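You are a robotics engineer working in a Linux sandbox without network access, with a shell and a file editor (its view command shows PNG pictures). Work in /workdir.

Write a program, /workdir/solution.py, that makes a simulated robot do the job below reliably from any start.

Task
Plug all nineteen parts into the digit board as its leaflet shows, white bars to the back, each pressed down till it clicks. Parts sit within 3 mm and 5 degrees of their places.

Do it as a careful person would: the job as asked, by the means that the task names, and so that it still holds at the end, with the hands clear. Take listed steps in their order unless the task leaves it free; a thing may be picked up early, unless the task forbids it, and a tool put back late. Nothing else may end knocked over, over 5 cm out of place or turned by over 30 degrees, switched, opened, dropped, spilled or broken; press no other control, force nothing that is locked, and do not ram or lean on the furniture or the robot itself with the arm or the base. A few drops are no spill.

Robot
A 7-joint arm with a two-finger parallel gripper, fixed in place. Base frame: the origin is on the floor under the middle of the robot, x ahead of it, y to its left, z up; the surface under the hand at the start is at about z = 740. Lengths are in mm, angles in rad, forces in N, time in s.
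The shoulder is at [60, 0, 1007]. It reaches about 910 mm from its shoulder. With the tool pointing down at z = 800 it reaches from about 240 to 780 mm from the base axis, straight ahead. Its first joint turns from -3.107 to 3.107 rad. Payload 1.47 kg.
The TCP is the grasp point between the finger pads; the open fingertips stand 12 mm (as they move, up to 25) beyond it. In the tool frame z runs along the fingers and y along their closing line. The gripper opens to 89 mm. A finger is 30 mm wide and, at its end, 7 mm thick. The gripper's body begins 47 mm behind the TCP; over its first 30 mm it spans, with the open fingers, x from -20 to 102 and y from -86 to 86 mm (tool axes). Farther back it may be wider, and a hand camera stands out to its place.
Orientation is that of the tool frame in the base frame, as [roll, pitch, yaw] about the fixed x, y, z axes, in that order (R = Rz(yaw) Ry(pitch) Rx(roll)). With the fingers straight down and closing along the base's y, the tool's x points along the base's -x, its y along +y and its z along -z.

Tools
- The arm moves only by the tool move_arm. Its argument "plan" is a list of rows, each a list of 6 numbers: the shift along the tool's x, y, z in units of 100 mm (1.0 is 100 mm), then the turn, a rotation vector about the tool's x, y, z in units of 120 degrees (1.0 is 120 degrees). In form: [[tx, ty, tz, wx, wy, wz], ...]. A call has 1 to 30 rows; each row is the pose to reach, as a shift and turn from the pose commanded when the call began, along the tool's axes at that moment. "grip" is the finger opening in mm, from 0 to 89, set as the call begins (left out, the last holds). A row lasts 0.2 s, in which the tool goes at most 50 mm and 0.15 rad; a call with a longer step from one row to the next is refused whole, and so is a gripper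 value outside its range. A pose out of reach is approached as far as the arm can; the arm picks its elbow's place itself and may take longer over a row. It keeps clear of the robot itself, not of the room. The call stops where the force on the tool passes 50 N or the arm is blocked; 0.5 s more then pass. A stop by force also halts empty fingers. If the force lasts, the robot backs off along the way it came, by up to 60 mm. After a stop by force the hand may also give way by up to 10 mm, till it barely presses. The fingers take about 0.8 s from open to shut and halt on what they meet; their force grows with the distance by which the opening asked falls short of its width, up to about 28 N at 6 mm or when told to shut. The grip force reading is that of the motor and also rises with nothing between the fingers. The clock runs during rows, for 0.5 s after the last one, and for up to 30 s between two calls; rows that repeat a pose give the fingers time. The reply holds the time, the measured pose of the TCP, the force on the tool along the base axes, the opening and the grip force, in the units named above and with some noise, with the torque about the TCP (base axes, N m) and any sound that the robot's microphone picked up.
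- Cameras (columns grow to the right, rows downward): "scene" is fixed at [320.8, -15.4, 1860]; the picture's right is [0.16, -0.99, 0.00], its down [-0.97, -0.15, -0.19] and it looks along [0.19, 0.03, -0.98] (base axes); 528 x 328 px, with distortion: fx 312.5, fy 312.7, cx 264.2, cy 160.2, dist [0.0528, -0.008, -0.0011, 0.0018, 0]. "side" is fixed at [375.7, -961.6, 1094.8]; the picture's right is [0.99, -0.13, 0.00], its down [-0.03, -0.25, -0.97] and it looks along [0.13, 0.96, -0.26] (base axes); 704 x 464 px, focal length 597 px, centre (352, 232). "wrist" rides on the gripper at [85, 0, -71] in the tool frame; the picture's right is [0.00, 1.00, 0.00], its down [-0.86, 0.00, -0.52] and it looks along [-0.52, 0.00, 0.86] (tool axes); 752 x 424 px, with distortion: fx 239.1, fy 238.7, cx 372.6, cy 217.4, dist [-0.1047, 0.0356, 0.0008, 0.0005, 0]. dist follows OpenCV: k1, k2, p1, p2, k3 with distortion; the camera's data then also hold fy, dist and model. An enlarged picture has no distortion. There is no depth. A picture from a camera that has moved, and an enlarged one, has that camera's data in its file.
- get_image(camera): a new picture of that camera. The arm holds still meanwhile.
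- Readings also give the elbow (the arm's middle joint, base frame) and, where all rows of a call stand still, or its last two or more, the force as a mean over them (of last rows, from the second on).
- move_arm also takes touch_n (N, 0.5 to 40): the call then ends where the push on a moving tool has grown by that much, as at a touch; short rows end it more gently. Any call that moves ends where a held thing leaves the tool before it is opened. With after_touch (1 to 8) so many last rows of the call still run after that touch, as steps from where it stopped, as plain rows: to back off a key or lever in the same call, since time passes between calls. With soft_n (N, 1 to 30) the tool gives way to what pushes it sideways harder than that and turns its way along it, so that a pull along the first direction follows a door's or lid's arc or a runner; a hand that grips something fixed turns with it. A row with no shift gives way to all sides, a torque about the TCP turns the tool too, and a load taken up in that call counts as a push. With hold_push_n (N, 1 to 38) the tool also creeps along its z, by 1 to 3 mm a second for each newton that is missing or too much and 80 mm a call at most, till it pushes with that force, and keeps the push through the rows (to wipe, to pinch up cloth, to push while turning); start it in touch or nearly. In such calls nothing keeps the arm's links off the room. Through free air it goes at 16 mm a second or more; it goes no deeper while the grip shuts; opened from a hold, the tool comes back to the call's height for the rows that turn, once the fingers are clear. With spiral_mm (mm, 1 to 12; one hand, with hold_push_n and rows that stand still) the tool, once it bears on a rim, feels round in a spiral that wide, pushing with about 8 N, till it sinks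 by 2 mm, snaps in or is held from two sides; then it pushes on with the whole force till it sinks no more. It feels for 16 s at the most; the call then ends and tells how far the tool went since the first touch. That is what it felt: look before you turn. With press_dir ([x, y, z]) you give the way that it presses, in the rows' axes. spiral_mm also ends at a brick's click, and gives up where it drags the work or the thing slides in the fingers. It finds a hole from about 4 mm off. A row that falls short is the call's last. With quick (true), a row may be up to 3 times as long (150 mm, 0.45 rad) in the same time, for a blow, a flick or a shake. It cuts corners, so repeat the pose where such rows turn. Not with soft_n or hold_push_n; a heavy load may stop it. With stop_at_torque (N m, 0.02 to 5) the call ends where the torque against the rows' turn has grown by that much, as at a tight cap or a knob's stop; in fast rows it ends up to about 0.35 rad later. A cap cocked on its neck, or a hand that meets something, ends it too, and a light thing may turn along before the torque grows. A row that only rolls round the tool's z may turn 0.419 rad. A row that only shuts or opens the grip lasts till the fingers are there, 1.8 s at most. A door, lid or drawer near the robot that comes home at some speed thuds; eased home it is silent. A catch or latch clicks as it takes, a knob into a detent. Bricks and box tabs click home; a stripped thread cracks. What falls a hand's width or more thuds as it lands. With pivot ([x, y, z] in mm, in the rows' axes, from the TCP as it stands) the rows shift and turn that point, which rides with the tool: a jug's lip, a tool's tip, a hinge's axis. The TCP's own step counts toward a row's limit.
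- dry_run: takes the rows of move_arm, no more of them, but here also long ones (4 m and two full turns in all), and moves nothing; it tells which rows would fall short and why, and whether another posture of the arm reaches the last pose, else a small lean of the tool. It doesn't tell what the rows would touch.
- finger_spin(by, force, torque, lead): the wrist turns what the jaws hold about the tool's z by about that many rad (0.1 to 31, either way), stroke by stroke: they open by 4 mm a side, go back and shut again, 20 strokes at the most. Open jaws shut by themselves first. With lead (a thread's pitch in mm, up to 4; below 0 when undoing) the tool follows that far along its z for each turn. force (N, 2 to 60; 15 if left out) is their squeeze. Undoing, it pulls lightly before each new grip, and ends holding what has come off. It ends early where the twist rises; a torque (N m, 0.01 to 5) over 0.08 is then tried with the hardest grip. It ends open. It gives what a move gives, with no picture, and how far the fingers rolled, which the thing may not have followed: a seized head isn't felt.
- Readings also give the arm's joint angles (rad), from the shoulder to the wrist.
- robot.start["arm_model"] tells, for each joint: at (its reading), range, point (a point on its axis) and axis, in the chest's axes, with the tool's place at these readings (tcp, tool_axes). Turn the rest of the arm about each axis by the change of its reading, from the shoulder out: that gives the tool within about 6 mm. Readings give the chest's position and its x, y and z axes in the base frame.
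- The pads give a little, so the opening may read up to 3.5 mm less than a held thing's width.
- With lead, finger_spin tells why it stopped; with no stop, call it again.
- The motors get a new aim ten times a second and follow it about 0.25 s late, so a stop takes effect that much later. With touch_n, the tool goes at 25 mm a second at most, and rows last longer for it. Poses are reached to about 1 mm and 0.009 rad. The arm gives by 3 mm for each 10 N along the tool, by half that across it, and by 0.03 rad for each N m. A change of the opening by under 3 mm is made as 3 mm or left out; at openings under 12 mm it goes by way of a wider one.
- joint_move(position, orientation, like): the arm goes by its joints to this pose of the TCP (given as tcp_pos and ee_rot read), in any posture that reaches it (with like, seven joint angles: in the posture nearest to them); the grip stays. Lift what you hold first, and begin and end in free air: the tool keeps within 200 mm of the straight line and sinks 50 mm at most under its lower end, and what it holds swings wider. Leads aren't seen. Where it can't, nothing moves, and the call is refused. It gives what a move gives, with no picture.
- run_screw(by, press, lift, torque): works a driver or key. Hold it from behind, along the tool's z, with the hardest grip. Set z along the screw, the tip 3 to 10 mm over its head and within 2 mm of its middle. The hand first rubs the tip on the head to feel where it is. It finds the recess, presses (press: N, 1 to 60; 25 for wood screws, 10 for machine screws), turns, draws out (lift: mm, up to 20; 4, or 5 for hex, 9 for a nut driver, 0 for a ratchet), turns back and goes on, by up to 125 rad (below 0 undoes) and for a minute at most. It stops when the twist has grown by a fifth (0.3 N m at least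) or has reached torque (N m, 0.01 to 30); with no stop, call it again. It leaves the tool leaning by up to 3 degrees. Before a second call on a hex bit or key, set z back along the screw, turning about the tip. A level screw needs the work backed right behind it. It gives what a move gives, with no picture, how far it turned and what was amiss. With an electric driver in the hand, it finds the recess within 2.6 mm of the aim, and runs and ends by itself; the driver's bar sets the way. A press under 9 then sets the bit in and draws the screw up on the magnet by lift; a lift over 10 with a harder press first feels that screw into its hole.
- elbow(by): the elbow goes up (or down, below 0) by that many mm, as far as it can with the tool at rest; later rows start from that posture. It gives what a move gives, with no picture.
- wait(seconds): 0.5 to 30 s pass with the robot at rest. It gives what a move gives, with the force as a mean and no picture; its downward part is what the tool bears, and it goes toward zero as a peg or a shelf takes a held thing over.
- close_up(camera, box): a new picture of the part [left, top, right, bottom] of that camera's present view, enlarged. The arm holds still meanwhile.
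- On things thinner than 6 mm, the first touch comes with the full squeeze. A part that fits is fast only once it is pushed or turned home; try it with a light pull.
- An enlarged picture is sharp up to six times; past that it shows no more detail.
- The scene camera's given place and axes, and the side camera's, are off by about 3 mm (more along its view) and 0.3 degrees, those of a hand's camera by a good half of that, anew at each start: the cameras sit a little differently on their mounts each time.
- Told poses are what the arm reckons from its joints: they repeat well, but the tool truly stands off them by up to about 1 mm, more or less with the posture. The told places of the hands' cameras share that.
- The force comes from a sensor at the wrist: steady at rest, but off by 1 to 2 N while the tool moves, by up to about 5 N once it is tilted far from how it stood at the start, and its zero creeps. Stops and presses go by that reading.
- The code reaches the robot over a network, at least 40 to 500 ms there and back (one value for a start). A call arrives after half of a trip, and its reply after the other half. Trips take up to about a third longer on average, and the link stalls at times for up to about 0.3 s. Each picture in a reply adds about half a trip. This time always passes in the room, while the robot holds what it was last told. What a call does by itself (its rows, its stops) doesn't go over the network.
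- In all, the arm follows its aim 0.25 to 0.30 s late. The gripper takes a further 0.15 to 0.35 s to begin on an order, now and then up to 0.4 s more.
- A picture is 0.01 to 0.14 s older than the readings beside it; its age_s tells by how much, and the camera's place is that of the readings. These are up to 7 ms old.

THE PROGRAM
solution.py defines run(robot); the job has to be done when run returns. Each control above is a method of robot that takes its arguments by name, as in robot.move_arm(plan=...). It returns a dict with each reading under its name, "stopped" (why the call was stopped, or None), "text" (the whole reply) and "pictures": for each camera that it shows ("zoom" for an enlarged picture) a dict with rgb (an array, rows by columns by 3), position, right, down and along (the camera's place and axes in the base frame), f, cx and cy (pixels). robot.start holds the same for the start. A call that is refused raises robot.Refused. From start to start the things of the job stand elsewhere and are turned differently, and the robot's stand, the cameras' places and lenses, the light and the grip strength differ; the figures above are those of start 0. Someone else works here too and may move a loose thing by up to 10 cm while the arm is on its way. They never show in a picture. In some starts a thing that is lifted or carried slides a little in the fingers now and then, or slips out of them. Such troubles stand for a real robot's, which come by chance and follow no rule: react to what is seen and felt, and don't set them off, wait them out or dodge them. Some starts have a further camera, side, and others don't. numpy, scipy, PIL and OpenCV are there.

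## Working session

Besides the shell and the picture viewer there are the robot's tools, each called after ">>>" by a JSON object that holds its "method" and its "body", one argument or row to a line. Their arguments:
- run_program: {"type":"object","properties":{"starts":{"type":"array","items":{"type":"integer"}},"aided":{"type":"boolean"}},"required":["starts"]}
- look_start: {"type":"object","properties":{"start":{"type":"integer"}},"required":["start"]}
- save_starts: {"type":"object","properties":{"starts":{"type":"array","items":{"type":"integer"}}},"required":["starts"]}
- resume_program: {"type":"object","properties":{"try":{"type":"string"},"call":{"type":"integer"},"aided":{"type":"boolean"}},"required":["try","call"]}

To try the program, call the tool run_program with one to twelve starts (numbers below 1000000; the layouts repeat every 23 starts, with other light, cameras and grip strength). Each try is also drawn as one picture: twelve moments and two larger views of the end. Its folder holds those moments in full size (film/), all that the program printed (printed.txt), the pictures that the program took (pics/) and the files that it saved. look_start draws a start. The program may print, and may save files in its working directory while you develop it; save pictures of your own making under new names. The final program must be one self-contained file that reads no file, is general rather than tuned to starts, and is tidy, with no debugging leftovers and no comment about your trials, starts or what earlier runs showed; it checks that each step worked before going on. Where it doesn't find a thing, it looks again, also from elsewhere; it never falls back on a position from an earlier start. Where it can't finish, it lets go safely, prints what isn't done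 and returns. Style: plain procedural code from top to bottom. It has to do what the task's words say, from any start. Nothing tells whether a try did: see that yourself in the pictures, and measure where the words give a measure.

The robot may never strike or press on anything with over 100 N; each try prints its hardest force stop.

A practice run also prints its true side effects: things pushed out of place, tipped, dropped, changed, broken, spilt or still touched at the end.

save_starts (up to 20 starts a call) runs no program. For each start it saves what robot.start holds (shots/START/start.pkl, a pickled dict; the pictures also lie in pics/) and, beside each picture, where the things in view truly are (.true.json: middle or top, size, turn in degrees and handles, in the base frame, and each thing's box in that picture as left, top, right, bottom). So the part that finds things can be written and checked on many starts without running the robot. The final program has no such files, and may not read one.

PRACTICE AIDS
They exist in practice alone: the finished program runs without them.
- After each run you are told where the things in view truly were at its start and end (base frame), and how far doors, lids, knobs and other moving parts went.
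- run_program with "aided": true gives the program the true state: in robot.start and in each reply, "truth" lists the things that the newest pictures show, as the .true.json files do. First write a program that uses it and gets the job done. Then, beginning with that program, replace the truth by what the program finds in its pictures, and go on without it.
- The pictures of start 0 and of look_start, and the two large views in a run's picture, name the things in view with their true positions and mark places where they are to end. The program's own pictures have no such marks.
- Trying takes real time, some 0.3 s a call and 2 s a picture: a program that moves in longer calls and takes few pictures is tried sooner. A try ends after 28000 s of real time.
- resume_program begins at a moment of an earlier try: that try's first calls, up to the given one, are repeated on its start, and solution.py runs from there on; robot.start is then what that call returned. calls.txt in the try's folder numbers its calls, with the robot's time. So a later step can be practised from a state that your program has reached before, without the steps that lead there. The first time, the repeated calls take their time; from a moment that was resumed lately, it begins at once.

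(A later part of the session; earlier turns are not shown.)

```bash
cd /workdir && wc -l src/* && cat src/40_arm.py
```

```text
  249 src/10_head.py
  151 src/20_pictures.py
  282 src/30_fit.py
  272 src/40_arm.py
   94 src/50_board.py
  129 src/55_survey.py
  240 src/60_plan.py
  302 src/70_work.py
 1719 total


# ---------------------------------------------------------------- the arm

def learn_arm(robot):
    start, model = robot.start, robot.start["arm_model"]
    chest = pose(squared_up(start["chest axes"]), start["chest position"])
    arm.robot, arm.at, arm.held, arm.asked = robot, np.array(model["at"]), None, start["width"]
    arm.low, arm.high = np.transpose(model["range"]) + [[0.15], [-0.15]]
    arm.points, arm.axes = carry(chest, model["point"]), unit(np.array(model["axis"]) @ chest[:3, :3].T)
    arm.tool = chest @ pose(squared_up(model["tool_axes"]), model["tcp"])
    arm.wrist = carry(np.linalg.inv(arm.tool), arm.points[5])
    note(start)
    arm.aim, arm.lens = arm.pose, start["pictures"]["wrist"]
    arm.camera_offset, arm.camera_error = np.zeros(3), np.eye(4)
    arm.camera = np.linalg.inv(arm.pose) @ make_view(arm.lens).told


def note(reply):
    arm.pose = pose(Rotation.from_euler("xyz", reply["ee_rot"]).as_matrix(), reply["tcp_pos"])
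    arm.angles, arm.width = np.array(reply["joint angles"]), reply["width"]


def command(control, target, **arguments):
    """Runs one move, keeps track of the commanded pose, and notices a part that has left the fingers."""
    try:
        reply = control(**arguments)
    except arm.robot.Refused as refusal:
        raise Refusal(f"a move was refused: {refusal}") from None
    note(reply)
    if not reply["stopped"] and "hold_push_n" not in arguments and length(arm.pose[:3, 3] - target[:3, 3]) > 1.5:
        note(arm.robot.wait(seconds=1))
    arm.aim = arm.pose if reply["stopped"] or length(arm.pose[:3, 3] - target[:3, 3]) > 1.5 else target
    if arm.held and arm.width < arm.held.least - 5:
        arm.held, bench.stale = None, bench.stale or over_board(arm.pose[:3, 3], 50)
        raise Setback("the part slipped")
    return reply


def chain(angles):
    """For a stack of postures: the tool's poses, and a point on each joint's axis with its direction."""
    frames, points, axes = pose(position=np.zeros((len(angles), 3))), [], []
    for point, axis, change in zip(arm.points, arm.axes, (angles - arm.at).T):
        points.append(carry(frames, point))
        axes.append(frames[:, :3, :3] @ axis)
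        frames = nudged(frames, np.outer(change, [0, 0, 0, *axis]), point)
    return frames @ arm.tool, np.stack(points, 1), np.stack(axes, 1)


def from_stand(points):
    return length(points[..., :2] - arm.points[0, :2])


def stretch_of(tools):
    """About how far the wrist, which sits to the side of the tool's axis, must be from the shoulder for these poses."""
    shoulder = carry(np.linalg.inv(tools), arm.points[1])
    return np.hypot(length(shoulder[..., :2]) - length(arm.wrist[:2]), shoulder[..., 2] - arm.wrist[2])


def solve_angles(targets, angles):
    """Postures near the given ones that reach the targets with the elbow up, and their strain (infinite if none)."""
    angles, freedom = np.array(angles, float), np.array([1, 1, 0.03, 1, 1, 1, 1])
    reached, active = np.zeros(len(angles), bool), np.arange(len(angles))
    for _ in range(25):
        frames, points, axes = chain(angles[active])
        twist = Rotation.from_matrix(targets[active, :3, :3] @ np.swapaxes(frames[:, :3, :3], 1, 2)).as_rotvec()
        errors = np.hstack([(targets[active, :3, 3] - frames[:, :3, 3]) / 300, twist])
        rates = np.concatenate([np.cross(axes, frames[:, None, :3, 3] - points) / 300, axes], 2)
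        weighted = rates * freedom[:, None]
        steps = weighted @ np.linalg.solve(np.swapaxes(rates, 1, 2) @ weighted + 2e-4 * np.eye(6), errors[..., None])
        steps = steps[..., 0] * 0.5 / np.maximum(abs(steps).max(1), 0.5)
        angles[active] = np.clip(angles[active] + steps, arm.low, arm.high)
        reached[active] = abs(errors).max(1) < 1e-3
        active = active[~reached[active]]
        if not len(active):
            break
    frames, points, _ = chain(angles)
    stretch, room = length(points[:, 5] - arm.points[1]), np.minimum(angles - arm.low, arm.high - angles)
    leeway = np.minimum(from_stand(carry(frames, hand_skin(50, 300))).min(1), stretch - 60)
    twisted = abs(angles[:, 4])
    strain = (np.maximum(0.2 * twisted, 3 * twisted - 4.5) + 2 * abs(angles[:, 2]) + 3 * np.maximum(0.25 - room, 0).sum(1)
              + np.maximum(stretch - 600, 0) / 30 + np.maximum(215 - leeway, 0) / 25 + np.maximum(162 - leeway, 0) / 2)
    possible = reached & (leeway > 148) & (stretch < FULL_STRETCH) & (points[:, 5, 2] > bench.table + 95)
    return angles, np.where(possible, strain, np.inf)


def postures(targets):
    """The most comfortable posture for each target, and its strain."""
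    seeds = np.array([[0, 0, 0, 1.2, roll, bend, 0] for roll, bend in ((0, 1.2), (0, -0.8), (1.5, 1.0), (-1.5, 1.0))])
    goals, angles = np.repeat(targets, len(seeds), 0), np.tile(seeds, (len(targets), 1))
    wrists = carry(goals, (0, 0, arm.wrist[2])) - arm.points[1]
    angles[:, 0] = np.arctan2(wrists[:, 1], wrists[:, 0])
    left = np.swapaxes(chain(angles)[0], 1, 2)[:, :3, :3] @ goals[:, :3, :3]
    angles[:, 6] = np.arctan2(left[:, 1, 0] - left[:, 0, 1], left[:, 0, 0] + left[:, 1, 1])
    angles, strain = solve_angles(goals, np.clip(angles, arm.low, arm.high))
    best = np.arange(len(targets)) * len(seeds) + strain.reshape(len(targets), -1).argmin(1)
    return angles[best], strain[best]


@lru_cache(None)
def hand_skin(width, spacing):
    return skin(hand_boxes(width), spacing)


@lru_cache(None)
def finger_skin(width, spacing):
    return skin(finger_boxes(width), spacing)


def moving_points():
    """Points all over the hand and what it holds, in the tool's frame."""
    width = round(arm.width)
    held = [carry(arm.held.frame, part_skin(arm.held.kind))] if arm.held else []
    return np.vstack([hand_skin(width, 30), finger_skin(width, 30)] + held)


def raised(tools, points):
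    """The poses straight above at which these points of the tool are high enough for a swing."""
    lift = np.maximum(bench.table + SWING_HEIGHT - carry(tools, points)[..., 2].min(-1), 0)
    return shifted(tools, lift[..., None] * UP)


def reaching(tools, points):
    """Postures above some poses from which the arm can glide down to them, and the strain of that."""
    angles, strain = postures(raised(tools, points))
    below, strain_below = solve_angles(tools, angles)
    return angles, np.maximum(strain, strain_below) + 3 * np.maximum(abs(below - angles).max(1) - 0.5, 0)


def follow(path, **options):
    """Takes the tool through some poses, one to a row; tells whether a touch ended that."""
    ways = np.linalg.inv(arm.aim) @ path
    rows = np.hstack([ways[:, :3, 3] / 100, np.degrees(Rotation.from_matrix(ways[:, :3, :3]).as_rotvec()) / 120])
    stopped = command(arm.robot.move_arm, path[-1], plan=rows.tolist(), **options)["stopped"]
    if (stopped and "touch_n" not in options) or (not stopped and length(arm.pose[:3, 3] - path[-1, :3, 3]) > 8):
        raise Setback("the hand didn't get where it was sent")
    return bool(stopped)


def glide(target, pace=40.0, **options):
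    """A straight move of the tool, pace mm to a row; tells whether a touch ended it."""
    way = np.linalg.inv(arm.aim) @ target
    step = np.r_[way[:3, 3], Rotation.from_matrix(way[:3, :3]).as_rotvec()]
    count = int(min(30, 1 + max(length(step[:3]) / pace, length(step[3:]) / 0.1)))
    return follow(nudged(arm.aim, np.outer(np.arange(1, count + 1) / count, step)), **options)


def set_grip(width):
    if abs(width - arm.asked) > 1:
        arm.asked = float(np.clip(width, 0, 89))
        command(arm.robot.move_arm, arm.aim, plan=[[0.0] * 6], grip=arm.asked)


def rise(pace=40.0):
    target = raised(arm.aim, moving_points())
    if target[2, 3] > arm.aim[2, 3] + 1:
        glide(target, pace)


def route_to(goal):
    """The postures through which the joints reach a goal with the hand clear of everything."""
    count, points = 400, moving_points()
    spread = np.linspace(0, 1, count)[:, None] * (0.3, 0.5, 0, 0.7, 0.7, 0.7, 0.5)
    vias = np.clip((arm.angles + goal) / 2 + dice.normal(size=(count, 7)) * spread, arm.low, arm.high)
    shares = np.linspace(0, 1, 10)[:, None]
    paths = np.stack([arm.angles + shares * (vias - arm.angles)[:, None], vias[:, None] + shares * (goal - vias)[:, None]], 1)
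    tools = chain(paths.reshape(-1, 7))[0].reshape(count, 2, -1, 4, 4)
    places = tools[..., :3, 3]

    def permitted(legs):
        straight = legs[..., :1, :] + np.linspace(0, 1, legs.shape[-2])[:, None] * (legs[..., -1:, :] - legs[..., :1, :])
        sag = np.minimum(legs[..., 0, 2], legs[..., -1, 2]) - legs[..., 2].min(-1)
        return (sag < 40) & (length(legs - straight).max(-1) < 170)

    costs = length(np.diff(places, axis=2)).sum((1, 2)) + 3 * places[..., 2].max((1, 2)) + 100 * length(vias - vias[0])
    costs += 2000 * ~permitted(places).all(1) - 400 * (np.arange(count) == 0)
    for index in np.argsort(costs):
        swept = carry(tools[index].reshape(-1, 4, 4), points)
        room = np.min([swept[..., 2] - bench.table - PASSING_HEIGHT, distance_to(swept, bench.leaflets) - 20,
                       from_stand(swept) - 160], (0, 2))
        if room.min() > min(0, room[0] - 2, room[-1] - 2):
            return [goal] if index == 0 and permitted(places[0].reshape(-1, 3)) else [vias[index], goal]
    raise Setback("no clear way was found")


def trace(target, angles):
    """Follows the way of a joint move in rows, which may fold the arm further."""
    tools = chain(np.linspace(arm.angles, angles, 300))[0]
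    steps = np.maximum(length(np.diff(tools[:, :3, 3], axis=0)) / 36, angle_between(tools[1:], tools[:-1]) / 6.5)
    path = np.concatenate([tools[1:][np.diff(np.floor(np.cumsum(steps)), prepend=0) > 0], target[None]])
    for first in range(0, len(path), 20):
        follow(path[first:first + 20])


def swing(target, angles):
    """Moves by the joints to a pose in free air."""
    for posture in route_to(angles):
        tool = target if posture is angles else chain(posture[None])[0][0]
        place, orientation = tool[:3, 3].tolist(), Rotation.from_matrix(tool[:3, :3]).as_euler("xyz").tolist()
        try:
            if command(arm.robot.joint_move, tool, position=place, orientation=orientation, like=posture.tolist())["stopped"]:
                raise Setback("a swing was stopped")
        except Refusal:
            trace(tool, posture)


def travel(target, angles=None):
    """Goes up, swings over by the joints, and glides down to the target."""
    rise()
    if angles is None:
        angles, strain = (result[0] for result in reaching(target[None], moving_points()))
        if not np.isfinite(strain):
            raise Setback("a pose is out of reach")
    above = raised(target, moving_points())
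    angles = solve_angles(above[None], angles[None])[0][0]
    if length(arm.aim[:3, 3] - above[:3, 3]) + angle_between(arm.aim, above) > 0.1:
        swing(above, angles)
    if above[2, 3] > target[2, 3] + 0.01:
        glide(target, 25)


# ---------------------------------------------------------------- looking

def photograph(point, half_width):
    """An enlarged picture from the hand's camera round a point; half_width is in pixels of the plain picture."""
    lens = arm.lens
    local = carry(np.linalg.inv(arm.pose @ arm.camera), point)
    flat = np.clip(local[:2] / max(local[2], 1), -1.3, 1.3)
    bulge = 1 + lens["dist"][0] * (flat @ flat) + lens["dist"][1] * (flat @ flat) ** 2
    size = np.array(np.shape(lens["rgb"])[1::-1])
    half = half_width * size / size[0]
    middle = np.clip(flat * bulge * lens["f"] + (lens["cx"], lens["cy"]), half, size - half)
    corners = [int(value) for value in (*(middle - half), *(middle + half))]
    picture = arm.robot.close_up(camera="wrist", box=corners)["pictures"]["zoom"]
    return make_view(picture, finger_boxes(arm.width, arm.pose))


def viewpoints(point, distance, yaws=(0, -50, 50)):
    """Reachable tool poses with a point well inside the picture: poses, postures, ways to the camera, and strain."""
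    bearing = np.degrees(np.arctan2(*(point - arm.points[0])[1::-1]))
    slants = [(0, 0)] + list(product((16, 34), range(0, 360, 45)))
    sights = np.array([turn("z", heading) @ turn("y", slant) @ UP for slant, heading in slants])
    rotations = np.array([turn("z", bearing + yaw) @ turn("y", -tilt) @ DOWN for yaw in yaws for tilt in range(-15, 56, 10)])
    sights, rotations = np.repeat(sights, len(rotations), 0), np.tile(rotations, (len(sights), 1, 1))
    tools = pose(rotations, point + distance * sights - rotations @ arm.camera[:3, 3])
    local = carry(np.linalg.inv(tools @ arm.camera), point)
    off_centre = length((local[:, :2] / local[:, 2:] + (0, 0.38)) * (0.5, 1))
    placed = carry(tools, moving_points())
    usable = (off_centre < 0.2) & (placed[..., 2].min(1) > bench.table + SWING_HEIGHT)
    usable[usable] = distance_to(placed[usable], bench.leaflets).min(1) > 25
    if not usable.any():
        raise Setback("there is nowhere to look from")
    angles, strain = postures(tools[usable])
    return tools[usable], angles, sights[usable], strain + 2 * off_centre[usable]


def look(point, distance, half_width, costs, yaws=(0, -50, 50)):
    """A picture of a point from the viewpoint that a function of the way to the camera and the posture likes best."""
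    tools, angles, sights, strain = viewpoints(point, distance, yaws)
    costs = costs(sights) + 0.3 * strain + 0.1 * length(angles - arm.angles)
    for index in np.argsort(costs)[:3]:
        if np.isfinite(costs[index]):
            try:
                travel(tools[index], angles[index])
                return [photograph(point, half_width)]
            except Setback as setback:
                print(f"Trying another viewpoint: {setback}.")
    return []


def from_above(sights):
    return 3 * length(sights - UP)
```

```bash
cd /workdir && cat src/60_plan.py && cat dev/p8.py && cat dev/debug.py dev/extra.py dev/build.sh
```

```text
# ---------------------------------------------------------------- choosing a grasp

@lru_cache(64)
def grasp_table(kind, closing):
    """A part's width along a closing direction, and poses of the tool in its frame with turn numbers, costs and overhangs.

    The pads lie flat on the body's sides, or else pinch its corners and pins. The overhang is how far above
    its seat the part is when the fingers just clear the board.
    """
    flat = closing in SIDES
    points = box_faces(*part_boxes(kind)[0][1:], 2.0, inset=True)[0] if flat else skin(part_boxes(kind), 2.0)
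    depths = points @ closing
    sides = points[depths > depths.max() - 0.7], points[depths < depths.min() + 0.7]
    width, middle = round(np.ptp(depths)), (sides[0].mean(0) + sides[1].mean(0)) / 2
    offsets = np.array([(side, 0, depth) for side in np.arange(-12, 12.1, 1.5) for depth in range(-10, 11)])
    offsets *= 2.5 if is_large(kind) and flat else 1
    offsets = offsets[offsets[:, 2] < 14]
    first, rows = unit(np.cross(closing, np.eye(3)[np.argmin(np.abs(closing))])), []
    for number, along in enumerate(Rotation.from_rotvec(np.outer(np.radians(range(0, 360, 5)), closing)).apply(first)):
        rotation = np.column_stack([np.cross(closing, along), closing, along])
        bearings = [(side - middle) @ rotation - offsets[:, None] for side in sides[:2 - flat]]
        margins = [np.minimum(15 - abs(local[..., 0]), 15.5 - abs(local[..., 2] + 15.5)) for local in bearings]
        if flat:
            covered = margins[0] > 1
            area, need = 4.0 * covered.sum(1), 110 if is_large(kind) else 48
            lever = length(covered @ ((sides[0] - middle) @ rotation)[:, ::2] / np.maximum(covered.sum(1), 1)[:, None])
            costs, usable = 2.3 * need / np.maximum(area, 1) + 0.03 * lever + 0.4 * closing[0], area >= need
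        else:
            least = np.min([margin.max(1) for margin in margins], 0)
            costs = 6.5 + 5 / np.maximum(least, 1) - sum((margin > 1).mean(1) for margin in margins)
            usable = least > 2
        tools = pose(rotation, middle + (offsets - finger_tip(width) * UP) @ rotation.T)
        overhang = np.maximum(1.5 - carry(tools, finger_skin(width, 50))[..., 2].min(1), 0) if flat else 99 + 0 * costs
        rows.append([column[usable] for column in (tools, np.full(len(costs), number), costs, overhang)])
    return [width] + [np.concatenate(column) for column in zip(*rows)]


@lru_cache(None)
def closing_points(width, gap):
    """Points on the ends of the fingers, open and shut."""
    reach = finger_tip(width) - finger_tip(width + 2 * gap)
    opened, shut = finger_skin(width + 2 * gap, 7.5) + max(reach, 0) * UP, finger_skin(width, 7.5)
    points = np.vstack([opened, shut[(shut[:, 2] > finger_tip(width) - 1) | (abs(shut[:, 1]) < width / 2 + 1)]])
    return points[points[:, 2] > finger_tip(width) - 30]


def crowding(tools, points, margin, fixed, loose):
    """The cost of coming close to things with these points of the tool: infinite for fixed ones, high for loose ones."""
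    placed = carry(tools, points)
    hard = distance_to(placed, fixed, margin + 2).min(1) - margin
    soft = distance_to(placed, loose, margin + 2).min(1) - margin
    return (np.where(hard < 0, np.inf, 0.35 * (2 - hard) ** 2) + 0.5 * (2 - np.maximum(soft, 0)) + (soft < 0) * (14 - soft))


def hand_cost(tools, width, loose):
    """The cost of the hand's body being at each pose, with the postures from which it comes down there."""
    costs = crowding(tools, hand_skin(width, 13), 4.0, fixed_boxes(16), loose + bench.leaflets)
    clear, angles = np.isfinite(costs), np.zeros((len(tools), 7))
    if clear.any():
        angles[clear], strain = reaching(tools[clear], np.vstack([finger_skin(width, 50), 45 * UP]))
        costs[clear] += strain
    return costs, angles


def approach(tools):
    """The way up from a grasp that keeps the part between the fingers."""
    closing = tools[..., :3, 1]
    return unit(UP - closing * closing[..., 2:])


def possible_grasps(part, gap, others, closings=SIDES):
    """The grasps that fit round a part where it lies among other loose things, the best of each direction."""
    fixed, loose = (boxes_near(part.middle, boxes, 90) for boxes in (fixed_boxes(5), others))
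    grasps = []
    for closing in closings:
        width, tools, turns, costs, overhang = grasp_table(part.kind, closing)
        tools = part.frame @ tools
        usable = (tools[:, 2, 2] < -np.cos(np.radians(66))) & (stretch_of(tools) < FULL_STRETCH - 1)
        usable[usable] = carry(tools[usable], finger_skin(width, 50))[..., 2].min(1) > bench.table
        if not usable.any():
            continue
        tools, turns, costs, overhang = (column[usable] for column in (tools, turns, costs, overhang))
        costs = costs + crowding(tools, closing_points(width, gap), 0.6, fixed, loose) + 1 + tools[:, 2, 2]
        linkage = distance_to(carry(tools, skin(hand_boxes(width + 2 * gap)[:2], 40)), bench.leaflets, 5).min(1)
        order = np.argsort(costs + 0.12 * np.minimum(overhang, 8.5) + np.maximum(stretch_of(tools) - 630, 0) / 15 - linkage / 2)
        best = order[np.unique((2 * turns + (overhang > 8.5))[order], return_index=True)[1]]
        best = np.repeat(best[np.isfinite(costs[best])], 2)
        if not len(best):
            continue
        both = tools[best] @ pose(turn("z", 180 * np.arange(len(best))))
        above = shifted(both, 14 * approach(both))
        extra, angles = hand_cost(both, width + 2 * gap, others)
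        extra += 0.3 * crowding(above, closing_points(width, gap), 0.6, fixed, loose)
        extra += sum(5.0 * (angle_between(both, failed) < 22) for failed in part.failures)
        least = width if closing in SIDES else min(KINDS[part.kind][0])
        grasps += [SimpleNamespace(tool=tool, angles=posture, cost=cost, width=width, least=least, opening=width + 2 * gap,
                                   held=np.linalg.inv(tool) @ part.frame, pluggable=short <= 8.5, overhang=short)
                   for tool, posture, cost, short in zip(both, angles, costs[best] + extra, overhang[best]) if np.isfinite(cost)]
    return grasps


def pinches(part):
    """The best grasps by the corners or pins, in any level direction; they only serve to take a part to a better place."""
    ways = turn("z", np.arange(0, 180, 7.5)) @ bench.board[:3, 0] @ part.frame[:3, :3]
    grasps = possible_grasps(part, 4.0, loose_boxes(part), [(0, 0, 1)] + [tuple(way) for way in ways])
    return sorted(grasps, key=lambda grasp: grasp.cost)[:50]


def free_spots(part):
    """Three places on the table in front of the board with the most room round them."""
    spots = carry(bench.board, [(x, y, 8 - BOARD_HEIGHT) for x in range(-245, -160, 15) for y in range(-300, 301, 15)])
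    spots = spots[abs(spots[:, 1]) < 330]
    costs = 0.03 * length(spots - part.middle) - distance_to(spots, fixed_boxes()[1:] + loose_boxes(part), 75)
    chosen = []
    for _ in range(3):
        chosen.append(spots[costs.argmin()] - 8 * UP)
        costs = costs + 40 * (length(spots - chosen[-1]) < 70)
    return chosen


def resting_goals(part, seats=()):
    """Poses on the free table for a part, priced by how well it can be plugged in once it has settled there."""
    if is_large(part.kind):
        rests = [(turn("z", yaw), 0) for yaw in range(0, 360, 45)]
        rests += [(turn("y", 90) @ turn("z", roll), 4) for roll in range(0, 360, 90)]
    else:
        rests = [(turn("y", 90) @ turn("z", roll), 4 * (roll % 180 > 0)) for roll in (0, 180, 48, -48, 132, -132)]
        rests += [(turn("y", 45) @ turn("z", roll), 4) for roll in (0, 180)]
    goals, loose = [], loose_boxes(part)
    for spot, heading in product(free_spots(part), (65, 90, 115, -65, -90, -115)):
        facing_way = turn("z", np.degrees(np.arctan2(*(spot - arm.points[0])[1::-1])) + heading)
        turned = pose([facing_way @ rotation for rotation, _ in rests])
        points = carry(turned, part_skin(part.kind))
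        frames = shifted(turned, spot - np.column_stack([points[..., :2].mean(1), points[..., 2].min(1)]))
        later = 3 + 0.1 * (40 - distance_to(spot + facing_way @ (140, 0, 25), fixed_boxes()[1:] + loose, 40))
        if seats and not is_large(part.kind):
            move = best_move(part, possible_grasps(new_part(part.kind, frames[0], SURE), 4.5, loose), seats)
            later = min(move.cost, 15) if move else 15
        price = 2.5 + later + len(part.failures) + 0.05 * (60 - distance_to(spot + 8 * UP, loose, 60))
        goals += [(frame, price + extra + dice.uniform(0, max(len(part.failures) - 1, 0.01))) for frame, (_, extra) in zip(frames, rests)]
    return goals


def seats_of(kind, seat):
    return [seat] if is_large(kind) else [seat, seat @ pose(turn("z", 180))]


def releasing(goals, held, width):
    """The tool's poses that bring a held part to its goals, lifted till the fingers clear the surface; and the lifts."""
    tools = goals @ np.linalg.inv(held)
    surface = np.where(distance_to(goals[:, :3, 3], fixed_boxes()[1:2]) < 1, bench.board[2, 3], bench.table)
    lifts = np.maximum(surface + 1.5 - carry(tools, closing_points(width, 5))[..., 2].min(1), 0)
    return shifted(tools, lifts[:, None] * UP), lifts


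def release_cost(tools, width, loose):
    fingers = np.vstack([finger_skin(width, 7.5), finger_skin(width + 10, 7.5)])
    return crowding(tools, fingers, 0.6, fixed_boxes()[2:], loose) + hand_cost(tools, width + 10, loose)[0]


def best_move(part, grasps, goals):
    """The cheapest pair of a grasp and a goal, or None; goals without a price are seats."""
    frames, prices = (np.array(column) for column in zip(*goals))
    options = []
    for grasp in grasps:
        tools, lifts = releasing(frames, grasp.held, grasp.width)
        slant = np.degrees(np.arccos(unit(carry(np.linalg.inv(grasp.held), arm.camera[:3, 3]))[2]))
        awkward = 0.6 * (1 + tools[:, 2, 2]) + 0.05 * max(0, slant - 40) if is_large(part.kind) else 0.1 * max(0, slant - 40)
        costs = grasp.cost + prices + 0.12 * lifts + (prices == 0) * (awkward + 0.03 * max(0, 16 - slant))
        usable = (tools[:, 2, 2] < -np.cos(np.radians(63))) & np.where(prices == 0, grasp.pluggable, lifts < 14)
        options += [(costs[k], grasp, k, tools[k]) for k in np.flatnonzero(usable)]
    options.sort(key=lambda option: option[0])
    best = None
    for first in range(0, min(len(options), 600), 40):
        batch = options[first:first + 40]
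        if best and batch[0][0] > best.cost - 0.5:
            break
        for width in {grasp.width for _, grasp, _, _ in batch}:
            alike = [option for option in batch if option[1].width == width]
            extras = release_cost(np.array([option[3] for option in alike]), width, loose_boxes(part))
            for (cost, grasp, k, _), extra in zip(alike, extras):
                if cost + extra < (best.cost if best else np.inf):
                    best = SimpleNamespace(cost=cost + extra, grasp=grasp, goal=frames[k], plugs=prices[k] == 0)
    return best


def plan_move(part, seats):
    """The best grasp for a part and where to take it: to one of the seats, or else to the free table."""
    grasps = possible_grasps(part, 4.5, loose_boxes(part))
    if min((grasp.cost for grasp in grasps), default=99) > 6:
        grasps += possible_grasps(part, 2.5, loose_boxes(part)) + pinches(part)
    seats = [(seat, 0) for seat in seats]
    move = best_move(part, grasps, seats) if seats else None
    if grasps and (move is None or move.cost > 5.5):
        move = best_move(part, grasps, seats + resting_goals(part, seats))
    return move


def fingertip_poses(part):
    """Poses of the tool with the shut fingertips on top of a part, their postures and costs; the best first."""
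    leans = np.array([turn("z", heading) @ turn("y", lean) @ turn("z", roll) @ DOWN for heading in range(0, 360, 15)
                      for lean in (0, 12, 25, 38, 50, 60) for roll in range(0, 360 if lean else 1, 90)])
    tips = carry(pose(leans), finger_skin(0, 7.5))
    lowest = tips[..., 2:] < tips[..., 2:].min(1, keepdims=True) + 0.2
    surface = carry(part.frame, part_skin(part.kind))
    top = surface[surface[:, 2] > surface[:, 2].max() - 2].mean(0)
    tools = pose(leans, top - (tips * lowest).sum(1) / lowest.sum(1))
    costs, angles = hand_cost(tools, 0, loose_boxes(part))
    costs += crowding(tools, finger_skin(0, 7.5), 1.0, fixed_boxes(), loose_boxes(part)) + 6 * (1 + tools[:, 2, 2])
    costs += sum(3.0 * (angle_between(tools, failed) < 22) for failed in part.failures)
    return [(tools[k], angles[k], costs[k]) for k in np.argsort(costs)[:12] if np.isfinite(costs[k])]


def plan_drag(part):
    """How to draw a part that is hard to grasp into the open, under the fingertips; None if there is no way."""
    fixed, loose, pressings = fixed_boxes(), loose_boxes(part), fingertip_poses(part)
    surface, shares = carry(part.frame, part_skin(part.kind)), np.linspace(0, 1, 13)[1:, None]
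    sides = surface[surface[:, 2] > surface[:, 2].min() + 2.5]
    ways = np.array([turn("z", heading) @ (reach, 0, 0) for reach in (25, 45, 70, 100, 140) for heading in range(0, 360, 10)])
    swept = sides + (ways[:, None] * shares)[:, :, None]
    rubbing = np.maximum(min(distance_to(sides, fixed).min(), 2) - distance_to(swept, fixed, 2).min((1, 2)), 0)
    costs = (length(ways) / 25 + 2 * rubbing ** 2 + 4 * (distance_to(swept, loose, 2).min((1, 2)) < 0)
             + 6 * (distance_to(surface + ways[:, None], fixed).min(1) > 3) + dice.uniform(0, 0.5 * len(part.failures), len(ways))
             - distance_to(swept[:, -1], fixed[1:] + loose, 25).min(1) / 6 + from_stand(part.middle + ways) / 50)
    costs[rubbing >= 2] = np.inf
    best, shortlist = None, (np.argsort(costs.reshape(5, 36))[:, :3] + 36 * np.arange(5)[:, None]).ravel()
    for index in shortlist[np.isfinite(costs[shortlist])] if pressings else ():
        tools = np.array([shifted(tool, ways[index] * shares[2::3]) for tool, _, _ in pressings]).reshape(-1, 4, 4)
        clear = hand_cost(tools, 0, [])[0] + crowding(tools, finger_skin(0, 7.5), 1.0, fixed, [])
        totals = costs[index] + clear.reshape(len(pressings), -1).max(1) + [cost for _, _, cost in pressings]
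        moved = new_part(part.kind, shifted(part.frame, ways[index]), part.quality)
        progress = from_stand(part.middle) - from_stand(moved.middle)
        grasps = possible_grasps(moved, 4.5, loose, SIDES + ((0, 0, 1),))
        cost = totals.min() + min([20 - min(progress, 70) / 10] + [grasp.cost for grasp in grasps])
        if cost < (best.cost if best else np.inf):
            tool, angles, _ = pressings[totals.argmin()]
            best = SimpleNamespace(cost=cost, tool=tool, angles=angles, way=ways[index])
    return best
from lib import *
run,n='025_start46',42
s=int(run.split('start')[1])%23
learn_arm(SimpleNamespace(start=pickle.load(open(f'/workdir/shots/{s}/start.pkl','rb'))))
d=restore(run,n); part=[p for p in bench.parts if np.allclose(p.frame,d['part'].frame)][0]
m=plan_move(part,d['seats']); g=m.grasp
(tool,),(lift,)=releasing(m.goal[None],g.held,g.width)
print(run,n,m.cost,m.plugs,tool[:3,3],tool[:3,2],tool[:3,0],lift)
for lean in (15,25,35,45,60):
  for flip in (0,180):
    R=turn('y',-lean)@turn('z',flip)@DOWN
    if R[0,2]<0: R=turn('y',lean)@turn('z',flip)@DOWN
    for h in (0,30,55):
        t=pose(R,tool[:3,3]+h*UP); a,st=postures(t[None]); 
        seed=np.array([[-.07,.3,0,2.8,0,-.7,0 if flip==180 else 2.9]]); a2,st2=solve_angles(t[None],seed)
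        fr,pts,_=chain(a2)
        print('  ',lean,R[:,0],h,a[0],st,'|',a2[0],st2,length(pts[0,5]-arm.points[1]).round(),from_stand(carry(fr,hand_skin(50,300))).min().round(),length(fr[0,:3,3]-t[:3,3]).round(1))
print(arm.points,arm.wrist)


# ---- dev hooks
import time as _time, pickle as _pk, os as _os
np.set_printoptions(suppress=True, precision=2, linewidth=200)
_T={}
_BUDGET=dict(pics=330)
class _Over(BaseException): pass
def _wrap(name, after=None):
    f=globals()[name]
    def g(*a,**k):
        t=_time.process_time()
        try: r=f(*a,**k)
        finally: _T[name]=_T.get(name,0)+_time.process_time()-t
        if after: after(r,*a,**k)
        return r
    globals()[name]=g
def _pre(name,f0):
    f=globals()[name]
    def g(*a,**k): f0(*a,**k); return f(*a,**k)
    globals()[name]=g
_N={'calls':0,'pics':0,'n':0}
_W=_time.time()
_command=command
def command(control,target,**k):
    try: r=_command(control,target,**k)
    except Setback as e:
        if 'refused' in str(e): print('   REFUSED',str(e)[20:60],target[:3,3].round(),np.array(k.get('like',[])),'from',arm.pose[:3,3].round(),arm.angles)
        else: _N['calls']+=1; print('   SLIP',arm.width,arm.pose[:3,3])
        raise
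    _N['calls']+=1; _N['t']=r['t']
    if r['stopped'] and 'as much as was asked' not in r['stopped']: print('   STOP',r['stopped'][:90],r['tcp_pos'],r['ft_force'])
    elif not r['stopped'] and 'hold_push_n' not in k and length(arm.pose[:3,3]-target[:3,3])>3: print('   SHORT',target[:3,3],r['tcp_pos'],r['ft_force'],r['joint angles'],[l for l in r['text'].split('\n') if ': ' not in l[:18]][:2])
    if 'touch_n' in k and r['stopped']: print('   touch',k['touch_n'],'off',arm.pose[:3,3]-target[:3,3],r['ft_force'])
    if 'hold_push_n' in k: print('   press' if k['hold_push_n']!=8 else '   spiral' if 'spiral_mm' in k else '   push',k['hold_push_n'],round(arm.pose[2,3]-(_N.get('seated',0) if k['hold_push_n']>8 else target[2,3]),1),r['ft_force'],r['width'],any(x in r['text'] for x in ('snap','click')))
    _h=[l for l in r['text'].split('\n') if l.startswith('heard')]
    if _h and 'hold_push_n' not in k: print('   ',_h)
    return r
def _pic(v,*a):
    v.index=_N['pics']; _N['pics']+=1
    if _N['pics']>_BUDGET['pics']: raise _Over
_wrap('photograph',_pic)
def _slim(v): return dict(index=v.index,told=v.told,hand=v.hand,tool=v.tool)
def _dump(tag,**k):
    _N['n']+=1; _pk.dump(dict(bench=dict(vars(bench)),error=arm.camera_error,offset=arm.camera_offset,pose=arm.pose,held=arm.held,camera=arm.camera,**k),open(f"d{_N['n']:03d}_{tag}.pkl",'wb')); return _N['n']
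_pre('read_survey',lambda views:_dump('survey',views=[_slim(v) for v in views]))
_pre('read_close_ups',lambda part,point,views:_dump('close',part=part,point=point,views=[_slim(v) for v in views]))
_pre('plan_move',lambda part,seats:_dump('plan',part=part,seats=seats,angles=arm.angles))
_pre('fill_place',lambda kind,seat:print(f"== {kind} {carry(np.linalg.inv(bench.board),seat[:3,3])[:2].round()} t={_N.get('t')} call {_N['calls']+_N['pics']} pic {_N['pics']} wall {_time.time()-_W:.0f}"))
_wrap('find_board',lambda r:print('board',bench.board[:3,3],round(np.degrees(bench.board[1,0]),2),arm.camera_offset,arm.camera_error[:3,3],bench.white))
_wrap('read_survey',lambda r,v:print(f"  survey d{_N['n']}",len(v),len(bench.racks),len(bench.leaflets),len(bench.clutter),' '.join(f'{p.kind[:3]}{p.quality:.1f}' for p in bench.parts)))
_wrap('read_close_ups',lambda r,p,pt,v:print(f"  close d{_N['n']} {len(v)}v {p.kind} {p.middle.round()} q{p.quality:.2f} ->",r and f'{r.middle.round(1)} q{r.quality:.2f} up{r.frame[2,:3]}'))
def _plan(r,p,s):
    if r is None: print('  plan none'); return
    g=r.grasp; t=r.goal@np.linalg.inv(g.held)
    print(f"  plan d{_N['n']} {'plug' if r.plugs else 'stage'} cost {r.cost:.1f} ({g.cost:.1f}) w{g.width} o{g.opening} lean {np.degrees(np.arccos(min(1,-g.tool[2,2]))):.0f}/{np.degrees(np.arccos(min(1,-t[2,2]))):.0f} over {g.overhang:.1f}",'' if r.plugs else r.goal[:3,3].round())
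_wrap('plan_move',_plan)
_mh=measure_held
def measure_held():
    old=arm.held.frame; v=_mh(); d=np.linalg.inv(old)@arm.held.frame
    n=_dump('held',views=[_slim(v)],old=old)
    print(f'  held d{n}',d[:3,3],np.degrees(Rotation.from_matrix(d[:3,:3]).as_rotvec()),np.array(arm.dbg),'w',arm.width,'sockets',socket_error(v)[:2]); return v
_pre('press_home',lambda kind,seat,seen:_N.update(seated=seat[2,3]+KINDS[kind][0][2]+(KINDS[kind][2][3] if kind=='display' else 0)+finger_tip(18)))
_wrap('plan_drag',lambda r,p:print('  dragplan',r and f'cost {r.cost:.1f} way {r.way.round()} lean {np.degrees(np.arccos(min(1,-r.tool[2,2]))):.0f}'))
_pre('trace',lambda t,a:print('  trace',t[:3,3].round()))
_pre('check_board',lambda:print('== check',len(bench.plugged)))
_wrap('measure_held'); _wrap('travel'); _wrap('viewpoints')
_run=run
def run(robot):
    print('wall start',_W)
    try: _run(robot)
    except _Over: print('OVER BUDGET')
    finally: print('END',len(bench.plugged),_N,{k:round(v) for k,v in _T.items()},'wall',_time.time()-_W,'rss',__import__('resource').getrusage(0).ru_maxrss//1024)
_BUDGET['pics']=450
#!/bin/sh
cd /workdir
if [ "$1" = clean ]; then cat src/*.py > solution.py; else cat src/*.py dev/debug.py $1 > solution.py; fi
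python3 -m py_compile solution.py && rm -rf __pycache__
```

```bash
cd /workdir && cat src/70_work.py
```

```text
# ---------------------------------------------------------------- handling a part

def forget(part):
    bench.parts = [other for other in bench.parts if other is not part]


def close_in(part, tool, angles, width):
    """Brings the hand just above a pose at a part, and takes a last look that the part is still there."""
    part.failures.append(tool)
    set_grip(width)
    travel(shifted(tool, 30 * approach(tool)), angles)
    views = facing([photograph(part.middle, 125)], part.middle, fixed_boxes() + loose_boxes(part), margin=0)
    fill, visible = agreement(part.kind, part.frame, views) if views else (1, 0)
    if visible > 0.3 and fill + edge_support(part.kind, part.frame, views) < 0.6 and len(part.failures) < 5:
        raise Setback("the part isn't where it was")


def pick_up(part, grasp):
    close_in(part, grasp.tool, grasp.angles, grasp.opening)
    glide(grasp.tool, 4, touch_n=4)
    if length(arm.pose[:3, 3] - grasp.tool[:3, 3]) > 3:
        raise Setback("the fingers met something on the way down")
    set_grip(grasp.least - 9)
    if not grasp.least - 3 <= arm.width <= grasp.width + 3:
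        set_grip(max(grasp.opening, arm.width + 6))
        raise Setback("the fingers didn't close on the part as planned")
    frame = np.linalg.inv(arm.pose) @ part.frame
    frame = pose(grasp.held[:3, :3], (frame[0, 3], grasp.held[1, 3], frame[2, 3]))
    arm.held = SimpleNamespace(kind=part.kind, frame=frame, width=arm.width, least=grasp.least, failures=part.failures)
    forget(part)
    rise(12)


def drag(part, plan):
    """Presses the shut fingertips lightly on a part and draws it along the table."""
    close_in(part, plan.tool, plan.angles, 0)
    glide(shifted(plan.tool, 8 * UP), 5, touch_n=4)
    if not glide(shifted(plan.tool, -4 * UP), 1.5, touch_n=2.5) or arm.pose[2, 3] > plan.tool[2, 3] + 5:
        raise Setback("the fingertips didn't come down on the part")
    start = arm.pose
    glide(shifted(start, plan.way), 4, hold_push_n=4, press_dir=(-start[2, :3]).tolist())
    part.frame = shifted(part.frame, (arm.pose - start)[:3, 3] * (1, 1, 0))
    part.middle = carry(part.frame, body_middle(part.kind))
    rise(12)


def fit_held(view):
    """How the held part sits between the pads, and a grade for that.

    Faces seen at a grazing angle mirror the board and are left out; with only one in full view the tilt is taken as known.
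    """
    kind, middle = arm.held.kind, body_middle(arm.held.kind)
    frame = arm.pose @ shifted(arm.held.frame, carry(arm.held.frame, middle) * (0, -1, 0))
    view.hand, view.grazing, view.rim = [], 0.2, 0.03 if kind in LINKS else 0.3
    views = facing([view], carry(frame, middle), [], margin=-30)
    sight, closing = unit(carry(np.linalg.inv(frame), view.frame[:3, 3]) - middle), arm.held.frame[1, :3]
    along, between = np.outer(sight, sight), np.outer(closing, closing)
    tilting = 2e-4 * (abs(sight).max() < 0.96 and not is_large(kind))
    slack = block_diag(4 * np.eye(3) - 3.6 * along - 3.7 * between, 1e-3 * along + 1e-5 * np.eye(3) + tilting * between)
    options = []
    for depth, reach in ((0, 0), (0, 12), (-3, 12), (3, 12)):
        starts = frame @ pose(position=depth * sight + np.outer(np.linspace(-reach, reach, 49), np.cross(sight, closing)))
        fit = refine(kind, starts[np.subtract(*coverage(kind, starts, views)).argmax()], views, slack, (2.5, 2, 1.5, 1, 0.8))
        grade = edge_support(kind, fit, views) + agreement(kind, fit, views)[0]
        options.append((grade - 0.035 * abs(depth) - 0.015 * length(carry(fit, middle) - carry(frame, middle)), fit))
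    quality, fit = max(options, key=lambda option: option[0])
    arm.dbg = [options[0][0], quality]
    return np.linalg.inv(arm.pose) @ fit, quality


def measure_held():
    """Measures the held part's pose anew; gives the picture."""
    held = arm.held
    view = photograph(carry(arm.pose @ held.frame, body_middle(held.kind)), 170 if is_large(held.kind) else 115)
    frame, quality = fit_held(view)
    if quality > 0.8:
        held.frame = frame
    return view


def socket_error(view):
    """How far the sockets in a picture are from where the board's pose has them."""
    sockets, pixels = socket_sightings(view, bench.board, 2.5)
    errors = on_level(view, pixels, bench.board[2, 3]) - carry(bench.board, sockets)
    return np.median(errors, 0) if len(errors) > 1 else np.zeros(3)


def push_down(force, **options):
    """Bears down with so many newtons for a moment; gives the reply's text."""
    down = (-arm.aim[2, :3]).tolist()
    return command(arm.robot.move_arm, arm.aim, plan=[[0.0] * 6] * 8, hold_push_n=force, press_dir=down, **options)["text"]


def ease_off(way):
    """Draws the hand back after a push, which may have left the commanded pose deeper than the measured one."""
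    rows = np.outer(np.linspace(0.2, 1, 5), np.r_[way @ arm.aim[:3, :3] / 100, 0, 0, 0])
    command(arm.robot.move_arm, shifted(arm.aim, way), plan=rows.tolist())


def let_go():
    """Opens the fingers and draws them back along the part's sides."""
    arm.held = None
    set_grip(arm.width + 10)
    ease_off(38 * approach(arm.aim))


def is_over(frame, seat, tolerance):
    """Whether a part stands upright over its seat, with the pins at least part way in."""
    return (length(frame[:2, 3] - seat[:2, 3]) < tolerance and angle_between(frame, seat) < 3 * tolerance
            and frame[2, 3] - seat[2, 3] < PIN_LENGTH - 2)


def sink_pins(tool, enough):
    """Lowers the tool to a pose; where the pins bear on the rims, it pushes, then feels round. Tells whether they sank."""
    glide(tool, 2.5, touch_n=6)
    level = max(tool[2, 3] + enough, arm.pose[2, 3] - 3.5)
    for search in ({}, {"spiral_mm": 4}):
        if arm.pose[2, 3] > level:
            push_down(8, **search)
    return arm.pose[2, 3] <= level


def insert(seat):
    """Feels the held part's pins into their sockets and lets go; they slide most of the way in by themselves."""
    held, width, hover = arm.held, round(arm.held.width), (PIN_LENGTH + 7) * UP
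    travel(shifted(seat, hover + 20 * UP) @ np.linalg.inv(held.frame))
    hand = np.vstack([hand_skin(width + 10, 13), finger_skin(width + 10, 7.5)])
    for _ in range(2):
        goal = shifted(seat, socket_error(measure_held()) + PIN_LEAD * np.cross(arm.aim[:3, 1], UP))
        (tool,), (lift,) = releasing(goal[None], held.frame, width)
        tool = shifted(tool, max(0, 3 - lift) * UP)
        if lift > 10.5 or tool[2, 2] > -np.cos(np.radians(67)) or distance_to(carry(tool, hand), fixed_boxes()).min() < 0:
            raise Setback("the part sits too badly in the fingers")
        if glide(shifted(goal, hover) @ np.linalg.inv(held.frame), 5, touch_n=5):
            bench.stale = True
            raise Setback("something is in the way on the board")
        if sink_pins(tool, np.clip(8 - lift, 1.2, 5)):
            measure_held()
            if is_over(arm.pose @ held.frame, goal, 4):
                let_go()
                return
        ease_off(25 * UP)
    raise Setback("the pins don't find the sockets")


def press_home(kind, seat, seen):
    """Presses a part down with the fingertips, on either side of its resistor, button or chip, till it clicks.

    A part that was seen standing in its sockets may have clicked before.
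    """
    top = KINDS[kind][0][2] + (KINDS[kind][2][3] if kind == "display" else 0)
    seated = seat @ pose(DOWN, (0, 0, top + finger_tip(20)))
    rise()
    set_grip(20)
    travel(shifted(seated, 15 * UP))
    glide(shifted(seated, -4 * UP), 2, touch_n=2.5)
    home = False
    for force in (25, 34) if -2 < arm.pose[2, 3] - seated[2, 3] < 11 else ():
        heard = push_down(force, soft_n=3)
        clicked = "snap" in heard or "click" in heard
        home = abs(arm.pose[2, 3] - seated[2, 3]) < (2.2 if clicked else 1.5 * (seen and force > 30))
        if home:
            break
    ease_off(50 * UP)
    if not home:
        raise Setback("the part didn't click home")


def set_down():
    """Lowers the held part till it touches, lets go, and notes where it lies."""
    held = arm.held
    drop = carry(arm.aim, moving_points())[:, 2].min() - bench.table
    glide(shifted(arm.aim, -drop * UP), 3, touch_n=3)
    bench.parts.append(new_part(held.kind, arm.pose @ held.frame, SURE, held.failures))
    let_go()


def lay_down(goal):
    """Puts the held part on the free table."""
    (tool,), _ = releasing(goal[None], arm.held.frame, round(arm.held.width))
    travel(shifted(tool, 14 * UP))
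    set_down()


def make_safe():
    """After a setback: puts down what the fingers still hold, on the free table if it can, and lifts the hand clear."""
    for attempt in range(6):
        try:
            rise(20)
            held = arm.held
            if not held:
                return
            part = new_part(held.kind, arm.pose @ held.frame, SURE, held.failures + [arm.pose] * attempt)
            grasp = SimpleNamespace(held=held.frame, width=round(held.width), cost=0, pluggable=False)
            move = best_move(part, [grasp], resting_goals(part))
            if move and attempt < 4:
                lay_down(move.goal)
            else:
                if attempt < 5:
                    travel(pose(DOWN, free_spots(part)[0] + 80 * UP))
                set_down()
        except Setback as setback:
            print(f"While clearing the hand: {setback}.")


# ---------------------------------------------------------------- the job

def next_part(kind):
    """The part to handle next: one that lies on the board, else the likeliest and nearest of the wanted kind."""
    def rank(part):
        return (len(part.failures) / 2 - 3 * over_board(part.middle, -5) - 3 * min(part.quality, SURE)
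                + length(part.middle - arm.pose[:3, 3]) / 600)

    strays = [part for part in bench.parts if over_board(part.middle, -5) and len(part.failures) < 6
              and part.quality > (LIKELY if part.kind == "black" else 1.3)]
    return min(strays + [part for part in bench.parts if part.kind == kind], default=None, key=rank)


def advance(part, seats):
    """Takes a part into one of the seats, or at least to where that will be easier; tells whether it is in."""
    move = plan_move(part, seats)
    if move is None or move.grasp.cost > 8 + 2 * len(part.failures):
        plan = plan_drag(part)
        if plan:
            drag(part, plan)
            return False
    if move is None:
        part.failures.append(np.eye(4))
        raise Setback("no grasp fits")
    pick_up(part, move.grasp)
    if move.plugs:
        insert(move.goal)
    else:
        lay_down(move.goal)
    return move.plugs


def fill_place(kind, seat):
    """Finds a part of this kind, plugs it in and presses it home; tells whether that worked."""
    seats, surveys = seats_of(kind, seat), 0
    for _ in range(30):
        try:
            if bench.stale or next_part(kind) is None:
                surveys += 1
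                if surveys > 5:
                    break
                survey()
            candidate = next_part(kind)
            part = candidate and inspect(candidate)
            if part is None or part.quality < LIKELY - 0.1:
                forget(part)
                bench.stale = candidate is None or (over_board(candidate.middle, 0) and candidate.quality > LIKELY)
                continue
            seen = part.kind == kind and any(is_over(part.frame, one, 2) for one in seats) and len(part.failures) % 3 < 2
            if seen or advance(part, seats if part.kind == kind else []):
                forget(part)
                standing = new_part(kind, seat, SURE, part.failures * seen + [np.eye(4)] * seen)
                bench.parts.append(standing)
                press_home(kind, seat, seen)
                forget(standing)
                bench.plugged.append((kind, seat))
                return True
        except Setback as setback:
            print(f"Trying again with the {kind} part: {setback}.")
            make_safe()
    return False


def check_board():
    """Looks at the board from above, and strikes off the parts that aren't where they were plugged in."""
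    set_grip(89)
    views = [view for y in (-80, 80) for view in look(carry(bench.board, (0, y, 0)), 280, 215, from_above)]
    for entry in list(bench.plugged):
        kind, seat = entry
        near = facing(views, carry(seat, body_middle(kind)), [], most=1)
        if near and agreement(kind, seat, near)[0] + edge_support(kind, seat, near) < 0.5:
            bench.plugged, bench.stale = [other for other in bench.plugged if other is not entry], True


def places_left():
    seats = [(kind, bench.board @ pose(position=(x, y, 0))) for kind, x, y in PLACES]
    return [(kind, seat) for kind, seat in seats if not any(np.allclose(seat, frame) for _, frame in bench.plugged)]


def run(robot):
    vars(bench).update(table=TABLE_GUESS, leaflets=[], racks=[], plugged=[], parts=[], clutter=[], stale=True)
    learn_arm(robot)
    views = find_board()
    if not views:
        print("Not done: the digit board wasn't found, so nothing is plugged in.")
        return
    survey(views)
    for _ in range(2):
        for kind, seat in places_left():
            fill_place(kind, seat)
        check_board()
        if not places_left():
            break
    for kind, seat in places_left():
        print(f"Not done: the {kind} part at {seat[:2, 3].round()}.")
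```

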